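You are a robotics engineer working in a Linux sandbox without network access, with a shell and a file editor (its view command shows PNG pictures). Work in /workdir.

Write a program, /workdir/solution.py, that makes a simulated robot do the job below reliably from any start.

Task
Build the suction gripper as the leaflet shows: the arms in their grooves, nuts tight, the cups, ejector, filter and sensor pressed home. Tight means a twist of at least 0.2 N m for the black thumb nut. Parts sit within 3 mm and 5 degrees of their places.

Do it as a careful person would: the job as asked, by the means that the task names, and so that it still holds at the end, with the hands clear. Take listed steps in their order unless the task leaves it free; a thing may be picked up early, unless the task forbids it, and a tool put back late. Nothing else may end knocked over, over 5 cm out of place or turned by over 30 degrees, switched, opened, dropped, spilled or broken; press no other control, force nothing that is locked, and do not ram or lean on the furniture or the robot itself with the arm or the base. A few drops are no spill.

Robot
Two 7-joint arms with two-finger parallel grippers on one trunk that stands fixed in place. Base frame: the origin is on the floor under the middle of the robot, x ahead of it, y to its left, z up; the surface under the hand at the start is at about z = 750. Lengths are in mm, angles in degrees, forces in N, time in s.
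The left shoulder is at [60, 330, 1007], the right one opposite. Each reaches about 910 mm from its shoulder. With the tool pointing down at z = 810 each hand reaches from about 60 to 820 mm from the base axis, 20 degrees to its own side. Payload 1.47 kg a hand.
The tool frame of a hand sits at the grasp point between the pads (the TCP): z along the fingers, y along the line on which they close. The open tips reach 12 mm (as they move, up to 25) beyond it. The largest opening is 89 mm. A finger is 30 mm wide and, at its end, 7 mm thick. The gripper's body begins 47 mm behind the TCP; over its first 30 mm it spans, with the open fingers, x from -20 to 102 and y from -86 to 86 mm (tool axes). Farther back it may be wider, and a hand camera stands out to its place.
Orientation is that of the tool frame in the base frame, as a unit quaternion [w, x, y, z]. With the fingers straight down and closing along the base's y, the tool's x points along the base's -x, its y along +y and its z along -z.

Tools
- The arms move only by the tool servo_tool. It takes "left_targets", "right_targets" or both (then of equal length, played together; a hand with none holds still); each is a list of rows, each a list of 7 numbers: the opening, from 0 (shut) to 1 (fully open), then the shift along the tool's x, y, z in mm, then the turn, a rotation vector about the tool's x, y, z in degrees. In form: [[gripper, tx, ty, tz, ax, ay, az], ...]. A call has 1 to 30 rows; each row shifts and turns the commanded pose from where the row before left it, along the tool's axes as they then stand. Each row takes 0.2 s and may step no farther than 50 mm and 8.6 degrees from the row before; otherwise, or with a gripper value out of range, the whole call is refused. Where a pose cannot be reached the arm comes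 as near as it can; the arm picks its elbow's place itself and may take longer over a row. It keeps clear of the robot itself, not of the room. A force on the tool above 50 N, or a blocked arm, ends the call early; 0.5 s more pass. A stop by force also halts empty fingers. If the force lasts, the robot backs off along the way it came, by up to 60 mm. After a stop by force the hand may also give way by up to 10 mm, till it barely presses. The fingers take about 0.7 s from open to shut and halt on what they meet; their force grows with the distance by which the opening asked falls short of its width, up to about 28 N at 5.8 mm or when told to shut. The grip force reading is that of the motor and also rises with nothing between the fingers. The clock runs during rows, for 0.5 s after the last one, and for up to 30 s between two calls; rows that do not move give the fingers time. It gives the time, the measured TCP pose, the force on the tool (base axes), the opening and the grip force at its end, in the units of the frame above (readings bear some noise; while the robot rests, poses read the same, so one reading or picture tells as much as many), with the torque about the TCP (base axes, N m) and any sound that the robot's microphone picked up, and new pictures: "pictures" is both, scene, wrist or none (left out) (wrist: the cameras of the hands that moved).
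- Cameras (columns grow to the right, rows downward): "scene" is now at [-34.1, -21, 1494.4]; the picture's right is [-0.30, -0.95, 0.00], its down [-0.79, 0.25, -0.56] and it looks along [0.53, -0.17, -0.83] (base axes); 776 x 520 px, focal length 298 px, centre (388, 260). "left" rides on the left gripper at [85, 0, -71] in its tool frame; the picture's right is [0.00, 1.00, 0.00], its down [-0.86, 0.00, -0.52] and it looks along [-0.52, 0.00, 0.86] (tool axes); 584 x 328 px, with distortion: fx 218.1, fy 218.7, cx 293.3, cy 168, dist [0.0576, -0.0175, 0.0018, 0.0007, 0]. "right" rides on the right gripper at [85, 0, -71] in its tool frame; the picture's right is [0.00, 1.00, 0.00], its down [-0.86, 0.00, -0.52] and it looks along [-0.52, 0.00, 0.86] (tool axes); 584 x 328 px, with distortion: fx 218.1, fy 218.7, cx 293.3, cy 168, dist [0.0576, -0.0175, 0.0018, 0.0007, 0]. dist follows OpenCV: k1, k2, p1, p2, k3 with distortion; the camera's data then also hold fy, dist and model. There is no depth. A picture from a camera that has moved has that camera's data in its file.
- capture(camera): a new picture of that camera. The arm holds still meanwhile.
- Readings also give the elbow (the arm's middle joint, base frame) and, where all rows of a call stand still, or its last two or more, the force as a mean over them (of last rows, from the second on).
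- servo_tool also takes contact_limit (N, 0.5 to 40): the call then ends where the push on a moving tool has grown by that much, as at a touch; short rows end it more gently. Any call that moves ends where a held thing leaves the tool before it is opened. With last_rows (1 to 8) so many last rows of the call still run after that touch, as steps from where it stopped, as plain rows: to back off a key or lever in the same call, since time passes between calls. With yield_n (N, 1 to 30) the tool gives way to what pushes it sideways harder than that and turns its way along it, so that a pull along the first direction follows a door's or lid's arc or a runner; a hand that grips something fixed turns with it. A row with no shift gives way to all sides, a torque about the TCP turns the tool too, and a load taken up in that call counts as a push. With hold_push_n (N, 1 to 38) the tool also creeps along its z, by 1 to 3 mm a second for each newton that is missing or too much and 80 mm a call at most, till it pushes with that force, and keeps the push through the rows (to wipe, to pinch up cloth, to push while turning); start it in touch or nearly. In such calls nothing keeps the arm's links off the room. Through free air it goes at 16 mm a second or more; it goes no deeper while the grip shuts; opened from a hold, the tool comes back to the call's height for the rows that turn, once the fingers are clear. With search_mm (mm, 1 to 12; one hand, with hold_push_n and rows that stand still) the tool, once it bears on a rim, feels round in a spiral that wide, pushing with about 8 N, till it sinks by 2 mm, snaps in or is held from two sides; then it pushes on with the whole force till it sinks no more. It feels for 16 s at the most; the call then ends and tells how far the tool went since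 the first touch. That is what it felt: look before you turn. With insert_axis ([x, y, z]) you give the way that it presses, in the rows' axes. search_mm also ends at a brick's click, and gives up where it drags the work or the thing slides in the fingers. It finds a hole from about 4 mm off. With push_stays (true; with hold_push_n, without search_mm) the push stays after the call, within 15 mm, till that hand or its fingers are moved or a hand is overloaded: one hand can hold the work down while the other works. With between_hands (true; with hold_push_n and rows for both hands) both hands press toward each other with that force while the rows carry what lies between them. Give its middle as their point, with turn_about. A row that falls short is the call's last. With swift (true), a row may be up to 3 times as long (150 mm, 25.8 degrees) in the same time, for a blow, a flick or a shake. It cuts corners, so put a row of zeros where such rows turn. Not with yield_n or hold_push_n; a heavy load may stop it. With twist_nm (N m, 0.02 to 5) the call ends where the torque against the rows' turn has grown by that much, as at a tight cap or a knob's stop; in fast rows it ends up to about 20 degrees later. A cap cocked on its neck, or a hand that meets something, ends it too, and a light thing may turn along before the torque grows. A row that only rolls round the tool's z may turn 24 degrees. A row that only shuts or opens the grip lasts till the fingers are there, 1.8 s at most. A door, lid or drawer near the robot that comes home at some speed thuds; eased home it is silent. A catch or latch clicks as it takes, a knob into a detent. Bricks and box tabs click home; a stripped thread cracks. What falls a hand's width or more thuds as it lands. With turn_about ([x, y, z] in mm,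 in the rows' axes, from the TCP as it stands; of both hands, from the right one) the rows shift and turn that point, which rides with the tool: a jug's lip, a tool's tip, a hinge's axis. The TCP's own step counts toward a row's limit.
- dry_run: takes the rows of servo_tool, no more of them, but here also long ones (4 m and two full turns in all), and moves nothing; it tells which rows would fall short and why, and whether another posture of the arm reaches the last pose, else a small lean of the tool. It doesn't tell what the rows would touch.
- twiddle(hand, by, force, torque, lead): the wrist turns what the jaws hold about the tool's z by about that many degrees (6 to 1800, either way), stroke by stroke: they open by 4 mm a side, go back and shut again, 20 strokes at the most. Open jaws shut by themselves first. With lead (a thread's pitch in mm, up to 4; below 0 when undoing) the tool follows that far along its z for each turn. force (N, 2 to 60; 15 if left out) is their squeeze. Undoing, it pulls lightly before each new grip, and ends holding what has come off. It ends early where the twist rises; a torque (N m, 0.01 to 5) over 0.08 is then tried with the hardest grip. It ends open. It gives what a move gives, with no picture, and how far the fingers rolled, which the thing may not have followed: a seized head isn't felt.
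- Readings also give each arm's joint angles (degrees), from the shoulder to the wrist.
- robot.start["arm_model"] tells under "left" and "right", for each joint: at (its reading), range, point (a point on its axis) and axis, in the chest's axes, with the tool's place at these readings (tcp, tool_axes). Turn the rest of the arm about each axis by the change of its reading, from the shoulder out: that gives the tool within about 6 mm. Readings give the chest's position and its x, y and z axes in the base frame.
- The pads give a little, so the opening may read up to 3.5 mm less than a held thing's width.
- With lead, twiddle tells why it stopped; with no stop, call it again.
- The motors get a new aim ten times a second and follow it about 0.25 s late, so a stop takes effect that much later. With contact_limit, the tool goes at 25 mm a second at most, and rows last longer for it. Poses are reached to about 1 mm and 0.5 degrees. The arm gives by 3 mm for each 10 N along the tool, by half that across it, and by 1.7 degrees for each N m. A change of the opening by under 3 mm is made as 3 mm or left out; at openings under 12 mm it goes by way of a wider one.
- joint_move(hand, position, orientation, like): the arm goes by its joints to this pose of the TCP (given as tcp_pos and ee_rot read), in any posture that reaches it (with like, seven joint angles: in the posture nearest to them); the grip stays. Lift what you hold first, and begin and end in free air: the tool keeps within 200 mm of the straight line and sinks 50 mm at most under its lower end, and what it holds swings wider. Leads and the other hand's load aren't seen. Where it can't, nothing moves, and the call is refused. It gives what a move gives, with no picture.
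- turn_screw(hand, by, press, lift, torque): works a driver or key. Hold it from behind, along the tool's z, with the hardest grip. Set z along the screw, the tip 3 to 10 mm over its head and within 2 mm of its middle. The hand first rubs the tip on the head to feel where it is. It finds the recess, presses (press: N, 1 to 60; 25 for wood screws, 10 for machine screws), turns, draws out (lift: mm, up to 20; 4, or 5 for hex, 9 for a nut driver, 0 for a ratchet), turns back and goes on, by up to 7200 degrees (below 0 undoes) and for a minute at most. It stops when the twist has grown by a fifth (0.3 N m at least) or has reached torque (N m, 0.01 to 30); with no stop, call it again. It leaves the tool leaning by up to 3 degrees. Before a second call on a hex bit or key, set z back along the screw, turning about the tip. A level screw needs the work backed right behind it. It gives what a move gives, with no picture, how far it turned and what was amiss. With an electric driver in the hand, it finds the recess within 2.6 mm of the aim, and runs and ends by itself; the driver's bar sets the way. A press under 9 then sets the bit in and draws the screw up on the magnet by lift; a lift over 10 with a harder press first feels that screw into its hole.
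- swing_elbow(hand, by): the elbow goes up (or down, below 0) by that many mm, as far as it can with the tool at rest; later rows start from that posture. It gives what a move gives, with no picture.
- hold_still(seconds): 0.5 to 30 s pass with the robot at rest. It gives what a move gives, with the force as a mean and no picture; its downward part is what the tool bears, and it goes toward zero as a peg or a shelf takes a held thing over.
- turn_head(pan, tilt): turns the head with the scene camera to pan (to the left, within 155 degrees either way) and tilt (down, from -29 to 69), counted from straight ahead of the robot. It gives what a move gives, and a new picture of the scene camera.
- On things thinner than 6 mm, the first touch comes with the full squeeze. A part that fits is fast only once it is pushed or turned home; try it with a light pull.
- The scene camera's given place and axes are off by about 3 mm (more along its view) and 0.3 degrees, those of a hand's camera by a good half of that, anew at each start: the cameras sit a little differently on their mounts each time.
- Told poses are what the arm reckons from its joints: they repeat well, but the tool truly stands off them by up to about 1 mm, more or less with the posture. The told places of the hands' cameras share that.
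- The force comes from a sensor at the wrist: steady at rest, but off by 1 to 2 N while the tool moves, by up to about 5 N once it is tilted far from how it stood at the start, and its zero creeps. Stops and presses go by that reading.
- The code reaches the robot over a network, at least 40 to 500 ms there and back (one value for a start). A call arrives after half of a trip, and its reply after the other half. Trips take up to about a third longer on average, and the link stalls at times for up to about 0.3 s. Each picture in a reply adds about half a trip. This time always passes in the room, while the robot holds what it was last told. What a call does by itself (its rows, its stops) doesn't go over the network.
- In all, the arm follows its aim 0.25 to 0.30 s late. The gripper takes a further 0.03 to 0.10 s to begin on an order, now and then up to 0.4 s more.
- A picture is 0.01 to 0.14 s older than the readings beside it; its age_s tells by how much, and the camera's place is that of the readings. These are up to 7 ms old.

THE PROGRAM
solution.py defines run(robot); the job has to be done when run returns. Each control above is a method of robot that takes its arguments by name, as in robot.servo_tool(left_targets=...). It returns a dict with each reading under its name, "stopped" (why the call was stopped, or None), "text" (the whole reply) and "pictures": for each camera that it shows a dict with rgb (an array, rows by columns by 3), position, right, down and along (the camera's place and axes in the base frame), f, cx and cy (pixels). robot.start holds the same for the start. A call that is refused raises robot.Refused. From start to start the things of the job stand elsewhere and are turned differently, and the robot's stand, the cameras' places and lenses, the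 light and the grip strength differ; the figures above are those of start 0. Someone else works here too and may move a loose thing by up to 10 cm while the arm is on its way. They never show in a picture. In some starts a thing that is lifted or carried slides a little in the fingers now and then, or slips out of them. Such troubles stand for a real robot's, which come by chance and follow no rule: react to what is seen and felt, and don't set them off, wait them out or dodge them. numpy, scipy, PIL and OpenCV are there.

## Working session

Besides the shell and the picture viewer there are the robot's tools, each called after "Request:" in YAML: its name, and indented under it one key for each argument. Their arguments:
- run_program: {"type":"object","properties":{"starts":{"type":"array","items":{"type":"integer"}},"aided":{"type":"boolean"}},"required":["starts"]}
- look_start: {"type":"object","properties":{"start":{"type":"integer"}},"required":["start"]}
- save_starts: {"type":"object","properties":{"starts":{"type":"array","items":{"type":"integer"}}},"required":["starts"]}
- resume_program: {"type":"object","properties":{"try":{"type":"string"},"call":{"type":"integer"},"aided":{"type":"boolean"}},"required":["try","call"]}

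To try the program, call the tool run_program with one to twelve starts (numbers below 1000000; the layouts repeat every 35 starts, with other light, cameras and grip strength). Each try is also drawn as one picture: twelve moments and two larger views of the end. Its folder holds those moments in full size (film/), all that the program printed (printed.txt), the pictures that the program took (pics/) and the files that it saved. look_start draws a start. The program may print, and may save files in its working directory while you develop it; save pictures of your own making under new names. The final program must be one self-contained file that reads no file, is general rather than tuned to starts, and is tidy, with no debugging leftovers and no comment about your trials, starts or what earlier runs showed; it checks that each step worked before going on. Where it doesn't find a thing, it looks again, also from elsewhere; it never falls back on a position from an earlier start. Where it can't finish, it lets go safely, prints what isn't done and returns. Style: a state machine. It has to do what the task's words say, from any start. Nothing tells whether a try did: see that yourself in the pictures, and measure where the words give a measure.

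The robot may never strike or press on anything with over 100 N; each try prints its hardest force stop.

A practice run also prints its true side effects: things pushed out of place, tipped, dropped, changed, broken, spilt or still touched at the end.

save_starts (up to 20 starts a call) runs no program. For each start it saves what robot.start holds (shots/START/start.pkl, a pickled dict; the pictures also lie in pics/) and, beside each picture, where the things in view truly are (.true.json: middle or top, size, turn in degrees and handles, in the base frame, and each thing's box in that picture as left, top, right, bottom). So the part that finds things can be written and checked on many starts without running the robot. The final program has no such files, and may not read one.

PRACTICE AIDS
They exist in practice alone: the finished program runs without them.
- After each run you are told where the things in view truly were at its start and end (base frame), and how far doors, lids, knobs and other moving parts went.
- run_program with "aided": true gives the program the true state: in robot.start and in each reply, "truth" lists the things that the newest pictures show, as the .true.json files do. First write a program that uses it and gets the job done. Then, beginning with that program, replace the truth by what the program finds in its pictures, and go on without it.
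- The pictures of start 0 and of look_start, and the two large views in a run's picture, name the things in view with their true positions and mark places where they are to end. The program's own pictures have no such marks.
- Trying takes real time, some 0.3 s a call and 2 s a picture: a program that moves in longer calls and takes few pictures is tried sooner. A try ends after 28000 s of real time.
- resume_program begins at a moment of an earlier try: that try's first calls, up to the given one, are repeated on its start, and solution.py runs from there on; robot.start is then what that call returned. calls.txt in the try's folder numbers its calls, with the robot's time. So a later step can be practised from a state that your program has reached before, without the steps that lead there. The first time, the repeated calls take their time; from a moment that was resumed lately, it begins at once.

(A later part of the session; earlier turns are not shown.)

```bash
cd /workdir && wc -l src/*.py && cat src/a_geom.py
```

```text
   262 src/a_geom.py
   124 src/b_models.py
   204 src/c_hands.py
   317 src/d_vision.py
   510 src/e_world.py
   101 src/exlib.py
    42 src/exlib2.py
   444 src/f_plan.py
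   534 src/g_job.py
    36 src/vis.py
    81 src/z_debug.py
    57 src/z_exp.py
  2712 total
"""Builds the suction gripper of the leaflet with two arms, from pictures and touch.

The hand cameras find the kit's board, the gripper body and the loose parts by comparing their pictures
with models of the things. A planner picks grasps, and sets a part down for a new grasp where it lies
badly. A state machine (class Job) takes the leaflet's steps in order and checks each one.
Lengths are in mm, angles in degrees, forces in N.
"""
import collections
import contextlib
import copy
import functools
import itertools
from dataclasses import dataclass, field

import cv2
import numpy as np
import scipy.linalg
from scipy.spatial.transform import Rotation

cv2.setNumThreads(1)

# ---------------------------------------------------------------- geometry

X, Y, Z = np.eye(3)


def vec(*values):
    return np.array(values, float)


def dot(a, b):
    return (np.asarray(a) * b).sum(-1)


def norm(v):
    return np.sqrt(dot(v, v))


def unit(v):
    return v / np.maximum(norm(v), 1e-9)[..., None]


def across(v, axis):
    """The part of v that is square to the unit vector axis."""
    return v - dot(v, axis)[..., None] * axis


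def angle(a, b):
    return np.degrees(np.arccos(np.clip(dot(unit(a), unit(b)), -1, 1)))


def heading(degrees):
    a = np.radians(degrees)
    return np.stack([np.cos(a), np.sin(a), np.zeros_like(a)], -1)


def bearing(v):
    return np.degrees(np.arctan2(v[..., 1], v[..., 0]))


def transposed(matrix):
    return np.swapaxes(matrix, -1, -2)


def turn(rotvec):
    """Rotation matrices of rotation vectors."""
    flat = Rotation.from_rotvec(np.radians(rotvec).reshape(-1, 3)).as_matrix()
    return flat.reshape(np.shape(rotvec)[:-1] + (3, 3))


def turn_of(matrix):
    return Rotation.from_matrix(matrix).as_rotvec(degrees=True)


def spin(axis, degrees):
    """Rotation matrices about the axis with this index."""
    c, s = np.cos(np.radians(degrees)), np.sin(np.radians(degrees))
    i, j = (axis + 1) % 3, (axis + 2) % 3
    matrix = np.zeros(np.shape(degrees) + (3, 3))
    matrix[..., axis, axis] = 1
    matrix[..., i, i], matrix[..., j, j], matrix[..., i, j], matrix[..., j, i] = c, c, -s, s
    return matrix


def turn_between(a, b):
    """The smallest rotation that takes direction a to direction b."""
    return turn(unit(np.cross(a, b + vec(1e-7, 2e-7, 0))) * angle(a, b)[..., None])


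def grid(*lines):
    """All combinations of values from the lines, one in each row."""
    return np.stack(np.meshgrid(*lines, indexing='ij'), -1).reshape(-1, len(lines)).astype(float)


class Pose:
    """One placement or an array of them; pose @ pose chains, pose(points) carries points."""

    def __init__(self, rot=np.eye(3), pos=(0, 0, 0)):
        rot, pos = np.asarray(rot, float), np.asarray(pos, float)
        shape = np.broadcast_shapes(rot.shape[:-2], pos.shape[:-1])
        self.rot, self.pos = np.broadcast_to(rot, shape + (3, 3)), np.broadcast_to(pos, shape + (3,))

    @staticmethod
    def stack(poses):
        return Pose(np.concatenate([p.rot.reshape(-1, 3, 3) for p in poses]),
                    np.concatenate([p.pos.reshape(-1, 3) for p in poses]))

    def __len__(self):
        return len(self.pos.reshape(-1, 3))

    def __getitem__(self, index):
        return Pose(self.rot[index], self.pos[index])

    def __matmul__(self, other):
        return Pose(self.rot @ other.rot, (self.rot @ other.pos[..., None])[..., 0] + self.pos)

    def __call__(self, points):
        points = np.asarray(points)
        return points @ transposed(self.rot) + (self.pos if points.ndim == 1 else self.pos[..., None, :])

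    def inverse(self):
        back = np.linalg.inv(self.rot)
        return Pose(back, -(back @ self.pos[..., None])[..., 0])

    def shifted(self, by):
        return Pose(self.rot, self.pos + by)

    def turned(self, rot, about):
        return Pose(rot, about) @ self.shifted(-about)

    @property
    def axis(self):
        return self.rot[..., 2]


class Solid:
    """Boxes (x0, x1, y0, y1, z0, z1, material) and upright cones (x, y, z0, z1, r0, r1, material)."""

    def __init__(self, boxes=(), cones=(), spacing=2.0):
        self.boxes = np.array(boxes, float).reshape(-1, 7)
        self.cones = np.array(cones, float).reshape(-1, 7)
        self.material = np.r_[self.boxes[:, 6], self.cones[:, 6]].astype(np.uint8)
        x, y, z0, z1, r0, r1 = self.cones[:, :6].T
        r = np.maximum(r0, r1)
        self.bounds = np.r_[self.boxes[:, :6], np.c_[x - r, x + r, y - r, y + r, z0, z1]].reshape(-1, 3, 2)
        self.corners = np.stack([self.bounds[:, (0, 1, 2), pick]
                                 for pick in itertools.product((0, 1), repeat=3)], 1)
        self.low, self.high = self.bounds[..., 0].min(0), self.bounds[..., 1].max(0)
        self.middle = (self.low + self.high) / 2
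        self.spacing = spacing

    def hull(self, margin=0.0):
        """Corners of the box round the whole solid."""
        return grid(*zip(self.low - margin, self.high + margin))

    def _steps(self, length, spacing=None):
        count = max(1, int(length / (spacing or self.spacing) + 0.37))
        return (np.arange(count) + 0.5) / count

    def _sharp_edges(self):
        points, tangents = [], []
        for bounds in self.bounds[:len(self.boxes)]:
            for a, j, k in itertools.product(range(3), (0, 1), (0, 1)):
                length = bounds[a, 1] - bounds[a, 0]
                if length >= 1:
                    line = np.tile(np.roll([0, bounds[a - 2, j], bounds[a - 1, k]], a), (len(self._steps(length)), 1))
                    line[:, a] = bounds[a, 0] + length * self._steps(length)
                    points.append(line)
                    tangents.append(np.tile(np.eye(3)[a], (len(line), 1)))
        for x, y, z0, z1, r0, r1, _ in self.cones:
            for z, r in ((z1, r1), (z0, r0))[:1 if z1 - z0 < 0.5 else 2]:
                out = heading(360 * self._steps(max(2 * np.pi * r, 12 * self.spacing)))
                points.append(vec(x, y, z) + r * out)
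                tangents.append(np.cross(Z, out))
        flanks = [(*c[:6], s) for c in self.cones if c[3] - c[2] > 1 for s in self._steps(c[3] - c[2])]
        return np.vstack(points), np.vstack(tangents), np.array(flanks).reshape(-1, 7)

    def edges(self, eye):
        """Points and tangents of all edges, and of the cones' outlines as seen from eye."""
        points, tangents, flanks = self._sharp_edges
        x, y, z0, z1, r0, r1, share = flanks.T
        slope = (r1 - r0) / (z1 - z0)
        to_eye = np.c_[eye[0] - x, eye[1] - y]
        cosine = (r0 + slope * (eye[2] - z0)) / np.maximum(norm(to_eye), 1e-6)
        half = np.degrees(np.arccos(np.clip(cosine, -1, 1)))
        points, tangents = [points], [tangents]
        for side in (-1, 1):
            out = heading(bearing(to_eye) + side * half)
            line = np.c_[x, y, z0 + share * (z1 - z0)] + out * (r0 + share * (r1 - r0))[:, None]
            points.append(line[abs(cosine) < 1])
            tangents.append(unit(Z + out * slope[:, None])[abs(cosine) < 1])
        return np.vstack(points), np.vstack(tangents)

    @functools.lru_cache(maxsize=200)
    def skin(self, spacing):
        """Points spread over all faces."""
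        points = []
        for bounds in self.bounds[:len(self.boxes)]:
            lines = [np.linspace(low, high, int(np.ceil((high - low) / spacing)) + 1) for low, high in bounds]
            points += [grid(*[bounds[b] if b == a else lines[b] for b in range(3)]) for a in range(3)]
        for x, y, z0, z1, r0, r1, _ in self.cones:
            count = int(np.ceil(np.hypot(z1 - z0, r1 - r0) / spacing)) + 1
            rings = list(zip(np.linspace(z0, z1, count), np.linspace(r0, r1, count)))
            rings += [(z, r) for z, rim in ((z0, r0), (z1, r1)) for r in np.arange(0, rim, spacing)]
            for z, r in rings:
                count = 4 * int(np.ceil(np.pi * r / 2 / spacing)) or 1
                points.append(vec(x, y, z) + r * heading(np.arange(count) * 360 / count))
        return np.vstack(points).astype(np.float32)

    def cast(self, pose, eye, rays, pieces=None):
        """How far along each ray from eye the solid at each pose is met (inf if never), and on which face.
        Each piece has three face numbers."""
        back = pose.inverse()
        start = np.moveaxis(back(eye).astype(np.float32)[..., None], -2, 0)
        step = np.moveaxis(back.rot.astype(np.float32) @ rays.T.astype(np.float32), -2, 0) + np.float32(1e-9)
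        depth = np.full(step.shape[1:], np.inf, np.float32)
        faces = np.zeros(depth.shape, np.uint8)
        with np.errstate(all='ignore'):
            for i in range(len(self.material)) if pieces is None else pieces:
                if i < len(self.boxes):
                    reach, met, face = self._meet_box(self.bounds[i].tolist(), start, step)
                else:
                    reach, met, face = self._meet_cone(self.cones[i - len(self.boxes)].tolist(), start, step)
                met &= (reach > 0) & (reach < depth)
                np.copyto(depth, reach, where=met)
                np.copyto(faces, face + np.uint8(3 * i), where=met)
        return depth, faces

    @staticmethod
    def _meet_box(bounds, start, step):
        ends = [((low - s) / d, (high - s) / d) for (low, high), s, d in zip(bounds, start, step)]
        entries = [np.minimum(*pair) for pair in ends]
        near = functools.reduce(np.maximum, entries)
        far = functools.reduce(np.minimum, [np.maximum(*pair) for pair in ends])
        return near, near <= far, (near > entries[0]) * np.uint8(1) + (near == entries[2])

    @staticmethod
    def _meet_cone(cone, start, step):
        x, y, z0, z1, r0, r1, _ = cone
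        (ox, oy, oz), (dx, dy, dz) = (start[0] - x, start[1] - y, start[2]), step
        slope = (r1 - r0) / (z1 - z0)
        radius = r0 + slope * (oz - z0)
        flat, toward, off = dx * dx + dy * dy, ox * dx + oy * dy, ox * ox + oy * oy
        a, b = flat - slope * slope * dz * dz, toward - slope * radius * dz
        flank = (-b - np.sqrt(b * b - a * (off - radius * radius))) / a
        on_flank = abs(oz - (z0 + z1) / 2 + flank * dz) <= (z1 - z0) / 2
        above = (oz > (z0 + z1) / 2).astype(np.float32)
        cap = (z0 + above * (z1 - z0) - oz) / dz
        on_cap = (cap * (cap * flat + 2 * toward) <= (r0 + above * (r1 - r0)) ** 2 - off) & ((oz > z1) | (oz < z0))
        return np.where(on_cap, cap, flank), on_cap | on_flank, on_cap


def lathe(profile, x=0.0, y=0.0):
    """Cones of a turned shape from rows (z0, z1, r0, r1, material)."""
    return [(x, y, *row) for row in profile]


def mirrored(boxes):
    """The boxes together with their mirror images across y = 0."""
    return list(boxes) + [(x0, x1, -y1, -y0, *rest) for x0, x1, y0, y1, *rest in boxes]
```

```bash
cd /workdir && cat src/g_job.py
```

```text
# ---------------------------------------------------------------- the job

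class Job:
    """The state machine. Each state is a method that gives the next state."""
    FIRST_STATION = vec(490, 170, 1100), vec(580, 190, 750)
    STATIONS = np.array([((-290, 150, 290), (-220, 170, 0)), ((-90, 390, 280), (-50, 340, 0)),
                         ((120, 300, 290), (50, 250, 0)), ((90, 50, 300), (20, 50, 0))], float)
    SPOTS = vec((0, 0), (1.6, 0), (-1.6, 0), (0, 1.4), (0, -1.4), (3.2, 0), (-3.2, 0),
                (1.8, 1.5), (-1.8, -1.5), (-1.8, 1.5), (1.8, -1.5))
    MOST_TOURS, MOST_TRIES, MOST_MISHAPS = 10, 16, 40
    TWIST, PUSH = 0.3, 32

    def __init__(self, robot):
        self.link, self.world = Link(robot), World()
        self.hands = {side: Hand(self.link, side) for side in SHOULDER}
        self.pilot = Pilot(self.world, self.hands)
        self.random = np.random.default_rng(0)
        self.count = collections.Counter()
        self.hand = self.hands['left']
        self.slot = self.route = self.hold = self.stop = None
        self.part = self.held = None        # the part in work and, while it is held, its pose in the tool's frame
        self.grasped = None                 # that pose as the grasp has left it
        self.hint = None                    # where a part has gone missing
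        self.failed = []                    # (side, tool pose) of holds that haven't worked

    def run(self):
        state = self.survey
        while state:
            try:
                state = state()
            except (Mishap, ArithmeticError, ValueError, IndexError) as mishap:
                print(f'{mishap}.')
                state = self.recover if self.may_try('mishaps', self.MOST_MISHAPS) else self.finish

    def may_try(self, what, most):
        self.count[what] += 1
        return self.count[what] <= most

    # ------------------------------------------------------------ looking

    def look(self):
        picture = self.link.call('capture', camera=self.hand.side)['pictures'][self.hand.side]
        view = View(self.hand, picture)
        if self.held:
            self.part.pose = view.tool @ self.held
        if self.world.board:
            view.balance(self.world.things())
        return view

    def look_from(self, eye, target):
        """A list of the view from eye toward target; it is empty if the hand in work can't get there."""
        along = unit(target - eye)
        right, rolls = unit(across(Y, along)), np.arange(0, 360, 15)
        tools = Pose(np.stack([right, np.cross(along, right), along], -1) @ spin(2, rolls), eye) @ CAMERA_MOUNT.inverse()
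        joints, costs = best_posture(self.hand.side, tools)
        clear = (Room(self.world, []).gaps(tools, FULL_OPENING, False, 20) > 20) & (angle(tools.axis, -Z) < 62)
        costs = np.where(clear, costs + 2 * np.sin(np.radians(rolls)) ** 2, np.inf)
        for best in np.argsort(costs)[:min(3, np.isfinite(costs).sum())]:
            with contextlib.suppress(NoWay):
                self.pilot.travel(self.hand, tools[best], joints[best])
                self.hand.set_opening(FULL_OPENING)
                return [self.look()]
        return []

    def look_around(self, point, out, up, bearings):
        """Views of a point from several sides, by the hand on its side."""
        self.hand = self.hands['left' if point[1] > 0 else 'right']
        back = bearing(SHOULDER[self.hand.side] - point)
        return [view for turned_by in bearings
                for view in self.look_from(point + up * Z + out * heading(back + turned_by), point)]

    def look_closely(self, slot):
        """Two close views of a slot, about square to each other; the first is taken from here if that will do."""
        point = self.world.seat(slot)(slot.kind.solid.middle)
        eye = (self.hand.pose @ CAMERA_MOUNT).inverse()(point)
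        if norm(eye) > 220 or angle(eye, Z) > 30:
            return self.look_around(point, 85, 145, (-45, 45)) or self.look_around(point, 85, 200, (0,))
        views = [self.look()]
        for turned_by in 90, -90, 60, -60:
            if len(views) < 2:
                views += self.look_from(point + 145 * Z + 85 * heading(bearing(views[0].camera.pos - point) + turned_by), point)
        return views

    def tour(self):
        """Views of the whole bench by both hands; each tour stands a little elsewhere than the one before."""
        views, stray = [], 40 * min(self.count['tours'] - 1, 1.5)
        for self.hand in sorted(self.hands.values(), key=lambda hand: hand is not self.hand):
            def visit(station, frame):
                eye, target = frame(station * self.pilot.outward(self.hand))
                shift = stray * self.random.normal(size=3) * (1, 1, 0.3)
                views.extend(self.look_from(eye + shift, target + across(shift, Z) * self.random.uniform(-1, 1.5)))

            visit(np.array(self.FIRST_STATION), Pose())
            if self.world.board or self.world.find_board(views):
                for station in self.STATIONS:
                    visit(station, self.world.board)
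        return views

    def see_held(self, view):
        """Looks how the part has shifted and turned in the fingers since the grasp. The camera can't tell a shift
        along its line of sight, so a shift that it sees is put down mostly to the part's weight."""
        kind, tool = self.part.kind, view.tool
        if kind.is_arm and abs(self.grasped.rot[1, 0]) > 0.5:
            return      # held by a nipple, the arm swivels freely, and it comes level as it is set down
        grasped = squeezed(kind, self.grasped, view.width)
        squash = min(1.0, (view.width + 1) / kind.width) if kind.is_cup else 1.0
        shape = grasped.inverse() @ Pose(np.diag([1, squash, 1])) @ grasped
        plain, down = unit(np.cross(Y, grasped(kind.solid.middle) - self.hand.camera.pos)), across(-tool.rot[2], Y)
        slide = unit(plain + 5 * dot(plain, down) * down)
        moves = scipy.linalg.block_diag([slide, Y, np.cross(slide, Y)], np.eye(3))
        pivots = np.arange(-30, 31, 6) if kind.is_arm else np.arange(-12, 13, 6)
        fit = Fit([(kind.solid, shape)], tool @ grasped, (1.2, 0.3, 0.2, 0.7, pivots[-1] / 8, 0.7),
                  frame=tool @ Pose(pos=(TIP - 6) * Z), moves=moves)
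        self.part.pose, _ = self.world.trace(self.part, [view], fit, grid((0, -3.5, 3.5), [0], [0], [0], pivots, [0]))
        self.held = tool.inverse() @ self.part.pose
        if norm(turn_of(grasped.rot.T @ self.held.rot)) > 8:
            self.grasped = self.held

    def see_slot(self, slot, views):
        """Corrects where the body, or the board, and the slot's arm are."""
        if slot in self.world.sockets:
            self.world.follow_board(views)
        elif not self.world.follow_body(views):
            self.world.body_lost = True
            raise Mishap('the body is not where it was')
        if slot.carrier:
            self.world.follow_arm(slot.carrier, views)

    # ------------------------------------------------------------ moving

    def bias(self, side, tools):
        """The added cost of holds like those that have failed, and of those far from where the hand is."""
        def likeness_to(pose, shift, twist):
            turned_by = np.degrees(np.arccos(np.clip((np.einsum('nij,ij->n', tools.rot, pose.rot) - 1) / 2, -1, 1)))
            return np.exp(-(norm(tools.pos - pose.pos) / shift) ** 2 - (turned_by / twist) ** 2)

        cost = sum(6 * likeness_to(pose, 12, 25) for failed_side, pose in self.failed if failed_side == side)
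        return cost + (2.5 - 2.5 * likeness_to(self.hand.pose, 400, 30) if side == self.hand.side else 3)

    def come_over(self, hold):
        self.hold, self.hand = hold, self.hands[hold.side]
        self.pilot.travel(self.hand, hold.hover, hold.joints)
        self.hand.set_opening(hold.opening)

    def reach_down(self, hold):
        """Takes the open hand from over a hold down to it."""
        hand, out = self.hand, way_out(hold.tool)
        hand.go(hold.hover, hold.opening)
        for off, stride in (10, 5), (0, 1.5):
            if hand.move(hold.tool.shifted(off * out), stride=stride, contact_limit=4)['stopped']:
                left = dot(hand.pose.pos - hold.tool.pos, out)
                if left > 2.5:
                    raise Mishap(f'the fingers met something {left:.0f} mm short of the {self.part.kind.name}')
                hand.move(hand.aim.shifted(out))
                break

    def lower(self, by, force):
        """Lowers the hand gently; tells whether it met something."""
        return bool(self.hand.move(self.hand.aim.shifted(-by * Z), stride=1.5, contact_limit=force)['stopped'])

    def withdraw(self, opening=None):
        """Takes the hand up and away from what it has worked on."""
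        hand = self.hand
        if opening is not None:
            hand.set_opening(opening)
        for by, stride in (15, 3), (HOVER - 15, 5):
            if hand.move(hand.aim.shifted(by * way_out(hand.aim)), stride=stride, contact_limit=10)['stopped']:
                raise Mishap(f'the {hand.side} hand was held back')

    def check_held(self):
        if self.hand.width < 6:
            raise Mishap(f'the {self.part.kind.name} is not in the fingers')

    def height_over(self, seat):
        self.check_held()
        return (self.hand.pose @ self.held).pos[2] - seat.pos[2]

    def line_up(self, seat, height):
        """Moves the part from where it was just seen to stand square over a seat; tells how far off it was."""
        pose = self.part.pose
        if self.part.kind.is_arm:
            rot = seat.rot @ spin(2, 180 * (dot(seat.rot[:, 0], pose.rot[:, 0]) < 0)) @ pose.rot.T
        else:
            rot = turn_between(pose.axis, seat.axis)
        shift = seat.pos + height * Z - pose.pos
        if self.hand.move(self.hand.aim.turned(rot, pose.pos).shifted(shift), stride=5, contact_limit=5)['stopped']:
            self.check_held()
            raise Mishap(f'the {self.part.kind.name} met something over its place')
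        return norm(across(shift, Z)) + norm(turn_of(rot)) / 4

    def bear(self, zero, push):
        """Sets how hard the hand pushes down, and yields sideways. zero is the force's reading in free air."""
        hand = self.hand
        return hand.move(hand.aim.shifted(hand.compliance @ (hand.force - zero - push * Z)), stride=0.8)

    def ease_off(self, zero):
        for _ in range(3):
            if norm(self.hand.force - zero) > 2:
                self.bear(zero, 0)

    def press(self, zero, travel):
        """Pushes down harder by steps till something snaps home, then eases off; tells whether the push got firm."""
        hand, snaps, start, stopped = self.hand, self.link.snaps, self.hand.pose.pos, False
        while True:
            push, gone = max((hand.force - zero)[2], 0), hand.pose.pos - start
            if stopped or self.link.snaps > snaps or push > self.PUSH or -gone[2] > travel:
                break
            step = hand.compliance @ (hand.force - zero - (push + 5) * Z) - Z - across(gone, Z) / 2
            stopped = hand.move(hand.aim.shifted(step), stride=0.8)['stopped']
        self.ease_off(zero)
        return push > self.PUSH - 4

    def is_caught(self):
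        """Whether something holds the part against small moves to both sides."""
        hand, middle, line, ends = self.hand, self.hand.aim, unit(across(self.hand.aim.rot[:, 1], Z)), []
        for by in 2, -2:
            hand.move(middle.shifted(by * line), stride=1)
            ends.append(dot(hand.force + hand.pose.pos, line))
        hand.move(middle, stride=1)
        return ends[1] > ends[0]

    def slide_on(self, slot):
        """Lowers an arm over its stud, feeling round if it sticks."""
        hand, seat = self.hand, self.world.seat(slot)
        self.lower(self.height_over(seat) + 1.5, 6)
        if self.height_over(seat) > 3:
            hand.servo([[0] * 7] * 3, hold_push_n=10, search_mm=5, insert_axis=(hand.pose.rot.T @ -Z).tolist())
            hand.aim = hand.pose
        return self.height_over(seat) < slot.entry / 2

    def probe(self, slot, zero):
        """Lowers the part where it is and leans on it; tells whether it has found its stud, nipple or hole."""
        seat = self.world.seat(slot)
        if not self.lower(self.height_over(seat) - slot.slack + 5, 2.5):
            raise Mishap(f'the {self.part.kind.name} met nothing at its place')
        touched = self.height_over(seat)
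        if touched < slot.entry - 4:
            return True
        for push in (4, 7, 9) if slot.snaps else (3, 5):
            self.bear(zero, push)
            if touched - self.height_over(seat) > 1.3:
                return True
        return False

    def feel_in(self, slot, zero):
        """Probes at spots round the place, the nearest first, and then takes the part as deep as it will go.
        Tells whether it stays there."""
        hand, seat, snaps = self.hand, self.world.seat(slot), self.link.snaps
        over, line = hand.aim, unit(across(hand.aim.rot[:, 1], Z))
        for number, spot in enumerate(self.SPOTS):
            if number:
                hand.move(hand.aim.shifted((over.pos[2] - hand.aim.pos[2]) * Z), stride=3)
                hand.move(over.shifted(spot @ [np.cross(Z, line), line]), stride=3)
            if self.probe(slot, zero):
                break
        else:
            return False
        if slot.snaps:
            self.press(zero, slot.entry + 2)
        else:
            self.ease_off(zero)
            self.lower(max(self.height_over(seat) - slot.slack, 0) + 2, 3)
        return self.link.snaps > snaps or self.height_over(seat) < slot.entry - 2.8 and self.is_caught()

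    def straighten(self, slot):
        """Turns a cup that the fingers hold on its nipple till it stands upright."""
        for _ in range(3):
            views = [self.look()]
            self.see_slot(slot, views)
            if not self.world.follow_part(slot, views) or self.world.astray(slot) or self.world.misfit(slot)[1] < 1.5:
                return
            pose = slot.part.pose
            upright = self.hand.aim.turned(turn_between(pose.axis, self.world.seat(slot).axis), pose.pos + 5 * Z)
            self.hand.move(upright, stride=1, contact_limit=8)

    def leave(self, pose, slot=None):
        """Notes that the part is no longer carried."""
        self.held, self.part.views = None, []
        self.world.put(self.part, pose, slot)

    # ------------------------------------------------------------ states

    def survey(self):
        """Finds the board, the body and the parts."""
        if not self.may_try('tours', self.MOST_TOURS):
            return self.finish
        views = self.tour()
        if not views or not self.world.map_bench(views):
            self.world.board = None
            return self.survey
        self.world.detect(views)
        return self.choose

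    def search(self):
        """Looks for what has gone missing: first near where it was, then all over."""
        world, slot, hint, self.hint = self.world, self.slot, self.hint, None
        if slot.tried and not slot.part and world.missing(slot.kind) and not world.body_lost:
            views = self.look_closely(slot)
            self.see_slot(slot, views)
            world.find_seated(slot, views)
            if slot.part:
                return self.choose
        if hint is not None:
            views = self.look_around(vec(*hint[:2], world.board.pos[2]), 105, 260, (-70, 70))
        elif self.may_try('tours', self.MOST_TOURS):
            views = self.tour()
        else:
            return self.finish
        if views:
            world.body_lost = not (world.follow_body(views) or hint is None and world.find_body(views)) and world.body_lost
            world.weed(views)
            for height in 10, 45, 80:
                world.detect(views, height, 0.04 * max(self.count['tours'] - 3, 0))
        self.count['searches'] += hint is None
        return self.choose

    def choose(self):
        """Picks the next thing to do for the first slot that isn't done."""
        world = self.world
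        self.slot = slot = next((slot for slot in world.slots if not slot.done), None)
        if not slot:
            return self.inspect
        unseen = any(map(world.missing, KINDS)) and self.count['searches'] < 1
        if world.body_lost or not slot.part and (unseen or not world.loose(slot.kind)):
            return self.search
        if not self.may_try(slot, self.MOST_TRIES):
            return self.finish
        if slot.part:
            return self.verify if slot.kind.is_arm else self.fasten
        for self.part in errands(world, slot):
            self.route = Route(world, self.part, slot, self.bias)
            self.hold = self.route.pick()
            if self.hold:
                self.count['approaches'] = 0
                return self.approach
        print(f'There is no way to take the {slot.kind.name} where it lies.')
        for part in world.loose(slot.kind):
            world.forget(part)
        return self.search

    def approach(self):
        """Goes over the part and looks at it from close by."""
        self.come_over(self.hold)
        view = self.look()
        if not self.world.refresh(self.part, view):
            print(f'The {self.part.kind.name} is not where it was.')
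            return self.miss_part(self.part.middle)
        hold = self.hold = self.route.pick()
        if not hold or not self.may_try('approaches', 4):
            return self.choose
        near = norm(hold.hover.pos - view.tool.pos) < 25 and norm(turn_of(view.tool.rot.T @ hold.tool.rot)) < 25
        return self.grasp if near and hold.side == self.hand.side else self.approach

    def miss_part(self, hint):
        self.world.forget(self.part)
        self.held, self.hint, self.count['searches'] = None, hint, 0
        return self.search

    def grasp(self):
        """Takes the part and lifts it."""
        hand, hold = self.hand, self.hold
        self.reach_down(hold)
        hand.set_opening(0)
        self.held = self.grasped = Pose(pos=(hand.pose.inverse() @ hold.tool).pos * (1, 0, 1)) @ hold.grip.inverse()
        self.count['troubles with this grip'] = 0
        self.check_held()
        self.world.put(self.part, self.part.pose)
        self.withdraw()
        self.check_held()
        return self.carry

    def carry(self):
        """Looks how the part sits in the fingers, and takes it over its next stop."""
        self.check_held()
        self.see_held(self.look())
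        found = self.route.leads_on and self.route.place(self.hand.side, self.held.inverse())
        if not found:
            return self.lay_down
        self.stop, self.hold = found
        self.slot.tried |= self.stop.slot is self.slot
        clear = 27 + (self.stop.slot.entry if self.stop.slot else 0)
        self.pilot.travel(self.hand, self.hold.tool.shifted(clear * Z), self.hold.joints, self.part)
        self.check_held()
        return self.mount if self.stop.slot else self.set_down

    def set_down(self):
        """Leaves the part at a free spot."""
        self.see_held(self.look())
        self.line_up(self.stop.pose, 6)
        self.lower(6.5, 3)
        self.check_held()
        self.leave(self.stop.rest)
        self.withdraw(self.hold.opening)
        return self.choose

    def lay_down(self):
        """Leaves the part at a free spot, tilted just as it is held."""
        hand, spot, yaws = self.hand, self.route.free_spot(), np.arange(-150, 181, 30)
        pose = hand.pose @ self.held
        under = vec(*pose(self.part.kind.solid.middle)[:2], pose(self.part.kind.solid.skin(5))[:, 2].min())
        tools = Pose(spin(2, yaws), spot + 60 * Z) @ hand.pose.shifted(-under)
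        joints, costs = best_posture(hand.side, tools, -60)
        best = (costs + abs(yaws) / 30).argmin()
        self.part.pose = pose
        self.pilot.travel(hand, tools[best], joints[best], self.part)
        return self.let_go

    def let_go(self):
        """Lowers the part on to whatever is under it and leaves it there."""
        if self.hand.width > 6:
            self.lower(np.clip(self.hand.pose.pos[2] - TABLE_TOP, 0, 300), 3)
        then = self.miss_part(self.hand.pose.pos)
        self.withdraw(self.hold.opening)
        return then

    def mount(self):
        """Lines the part up over its slot."""
        slot = self.stop.slot
        for number, height in enumerate((12, 4, 4, 4, 4)):
            view = self.look()
            self.see_slot(slot, [view])
            self.see_held(view)
            if self.line_up(self.world.seat(slot), slot.entry + height) < 1 and number > 1:
                break
        return self.insert

    def insert(self):
        """Puts the part in, and lets it go once it is felt to stay."""
        slot, kind, snaps = self.stop.slot, self.part.kind, self.link.snaps
        if not (self.slide_on(slot) if kind.is_arm else self.feel_in(slot, self.hand.force)):
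            raise Mishap(f'the {kind.name} did not go in')
        snapped = self.link.snaps > snaps
        self.leave(self.world.seat(slot).shifted((not snapped) * slot.slack * Z), slot)
        slot.fast = snapped
        if kind.is_cup and snapped:
            self.straighten(slot)
        self.withdraw(self.hold.opening)
        return self.verify if slot is self.slot else self.choose

    def verify(self):
        """Looks at the part in its slot."""
        slot, world, self.part = self.slot, self.world, self.slot.part
        views = self.look_closely(slot)
        self.see_slot(slot, views)
        if not world.follow_part(slot, views):
            print(f'The {slot.name} is not in its place.')
            return self.miss_part(world.seat(slot).pos)
        leeway = min(self.count[slot, 'checks'] / 3, 1)
        self.count[slot, 'checks'] += 1
        slot.done = (slot.fast or slot.kind.is_arm) and world.sits_well(slot, 2.3 + leeway / 2, 3 + 1.5 * leeway)
        if slot.done:
            print(f'The {slot.name} is in place.')
            self.failed = []
        elif world.astray(slot) or slot.kind.is_arm:
            world.put(slot.part, slot.part.pose)
        return self.choose

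    def fasten(self):
        """Turns a nut tight, presses a fitting home with the fingertips, or a cup by a new grip on it."""
        slot, kind, self.part = self.slot, self.slot.kind, self.slot.part
        grips = turning_grips() if kind is NUT else seating_grips(kind) if kind.is_cup else pressing_grips(kind)
        for _ in range(2):
            upright = self.world.seat(slot).shifted(self.world.misfit(slot)[0][2] * Z)
            hold = best_hold(grips.holds(Room(self.world, [self.part]), upright, 1, bias=self.bias))
            if not hold:
                raise Mishap(f'the {slot.name} is out of reach')
            self.come_over(hold)
            self.see_slot(slot, [self.look()])
        self.reach_down(hold)
        zero, snaps = self.hand.force, self.link.snaps
        if kind is NUT:
            slot.fast = self.tighten()
        elif kind.is_cup:
            self.hand.set_opening(0)
            if not (slot.fast and self.world.sits_well(slot, 2.3, 14)):
                slot.fast = self.press(zero, slot.entry + 4) or self.link.snaps > snaps
            self.straighten(slot)
            self.hand.set_opening(hold.opening)
        else:
            self.lower(14, 3)
            slot.fast = self.press(zero, slot.entry + 2) or self.link.snaps > snaps
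        self.withdraw()
        return self.verify

    def tighten(self):
        hand = self.hand
        for _ in range(4):
            reply = self.link.call('twiddle', hand=hand.side, by=1800, lead=1, torque=self.TWIST)
            hand.aim, hand.opening = hand.pose, hand.width
            if reply['stopped']:
                return 'torque' in reply['stopped']
        return False

    def inspect(self):
        """Looks over the whole gripper once more, and closely at what seems amiss."""
        world = self.world
        if self.may_try('inspections', 4):
            views = [view for y in (70, -70) for view in self.look_around(world.body(vec(0, y, 95)), 130, 170, (-60, 60))]
            world.follow_body(views)
            for self.slot in world.slots:
                chosen = world.best_views(views, self.slot.part.middle, 3)
                if chosen and not (world.follow_part(self.slot, chosen) and world.sits_well(self.slot, 3, 5)):
                    return self.verify
        return self.finish

    def recover(self):
        """Gets the hand clear after a mishap. A part that is still held gets a second try, and then a new grip."""
        hand = self.hand
        if self.hold:
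            self.failed.append((self.hold.side, self.hold.tool))
        hand.aim = hand.pose
        if not self.held:
            self.withdraw(max(hand.opening, self.hold.opening if self.hold else 0))
            return self.choose if self.world.leaflet else self.survey
        if hand.width < 6 or not self.may_try('troubles with this grip', 3):
            return self.let_go
        self.withdraw()
        return self.lay_down if self.world.body_lost or self.count['troubles with this grip'] > 1 else self.carry

    def finish(self):
        """Lets go of what is still held, takes the hands clear and tells what isn't done."""
        for step in [self.lay_down, self.let_go] if self.held else []:
            with contextlib.suppress(Mishap):
                step()
        for hand in self.hands.values():
            with contextlib.suppress(Mishap):
                self.pilot.park(hand)
        undone = [slot.name for slot in self.world.slots if not slot.done]
        print('Not done: ' + ', '.join(undone) + '.' if undone else 'The gripper is built.')


def run(robot):
    Job(robot).run()
```

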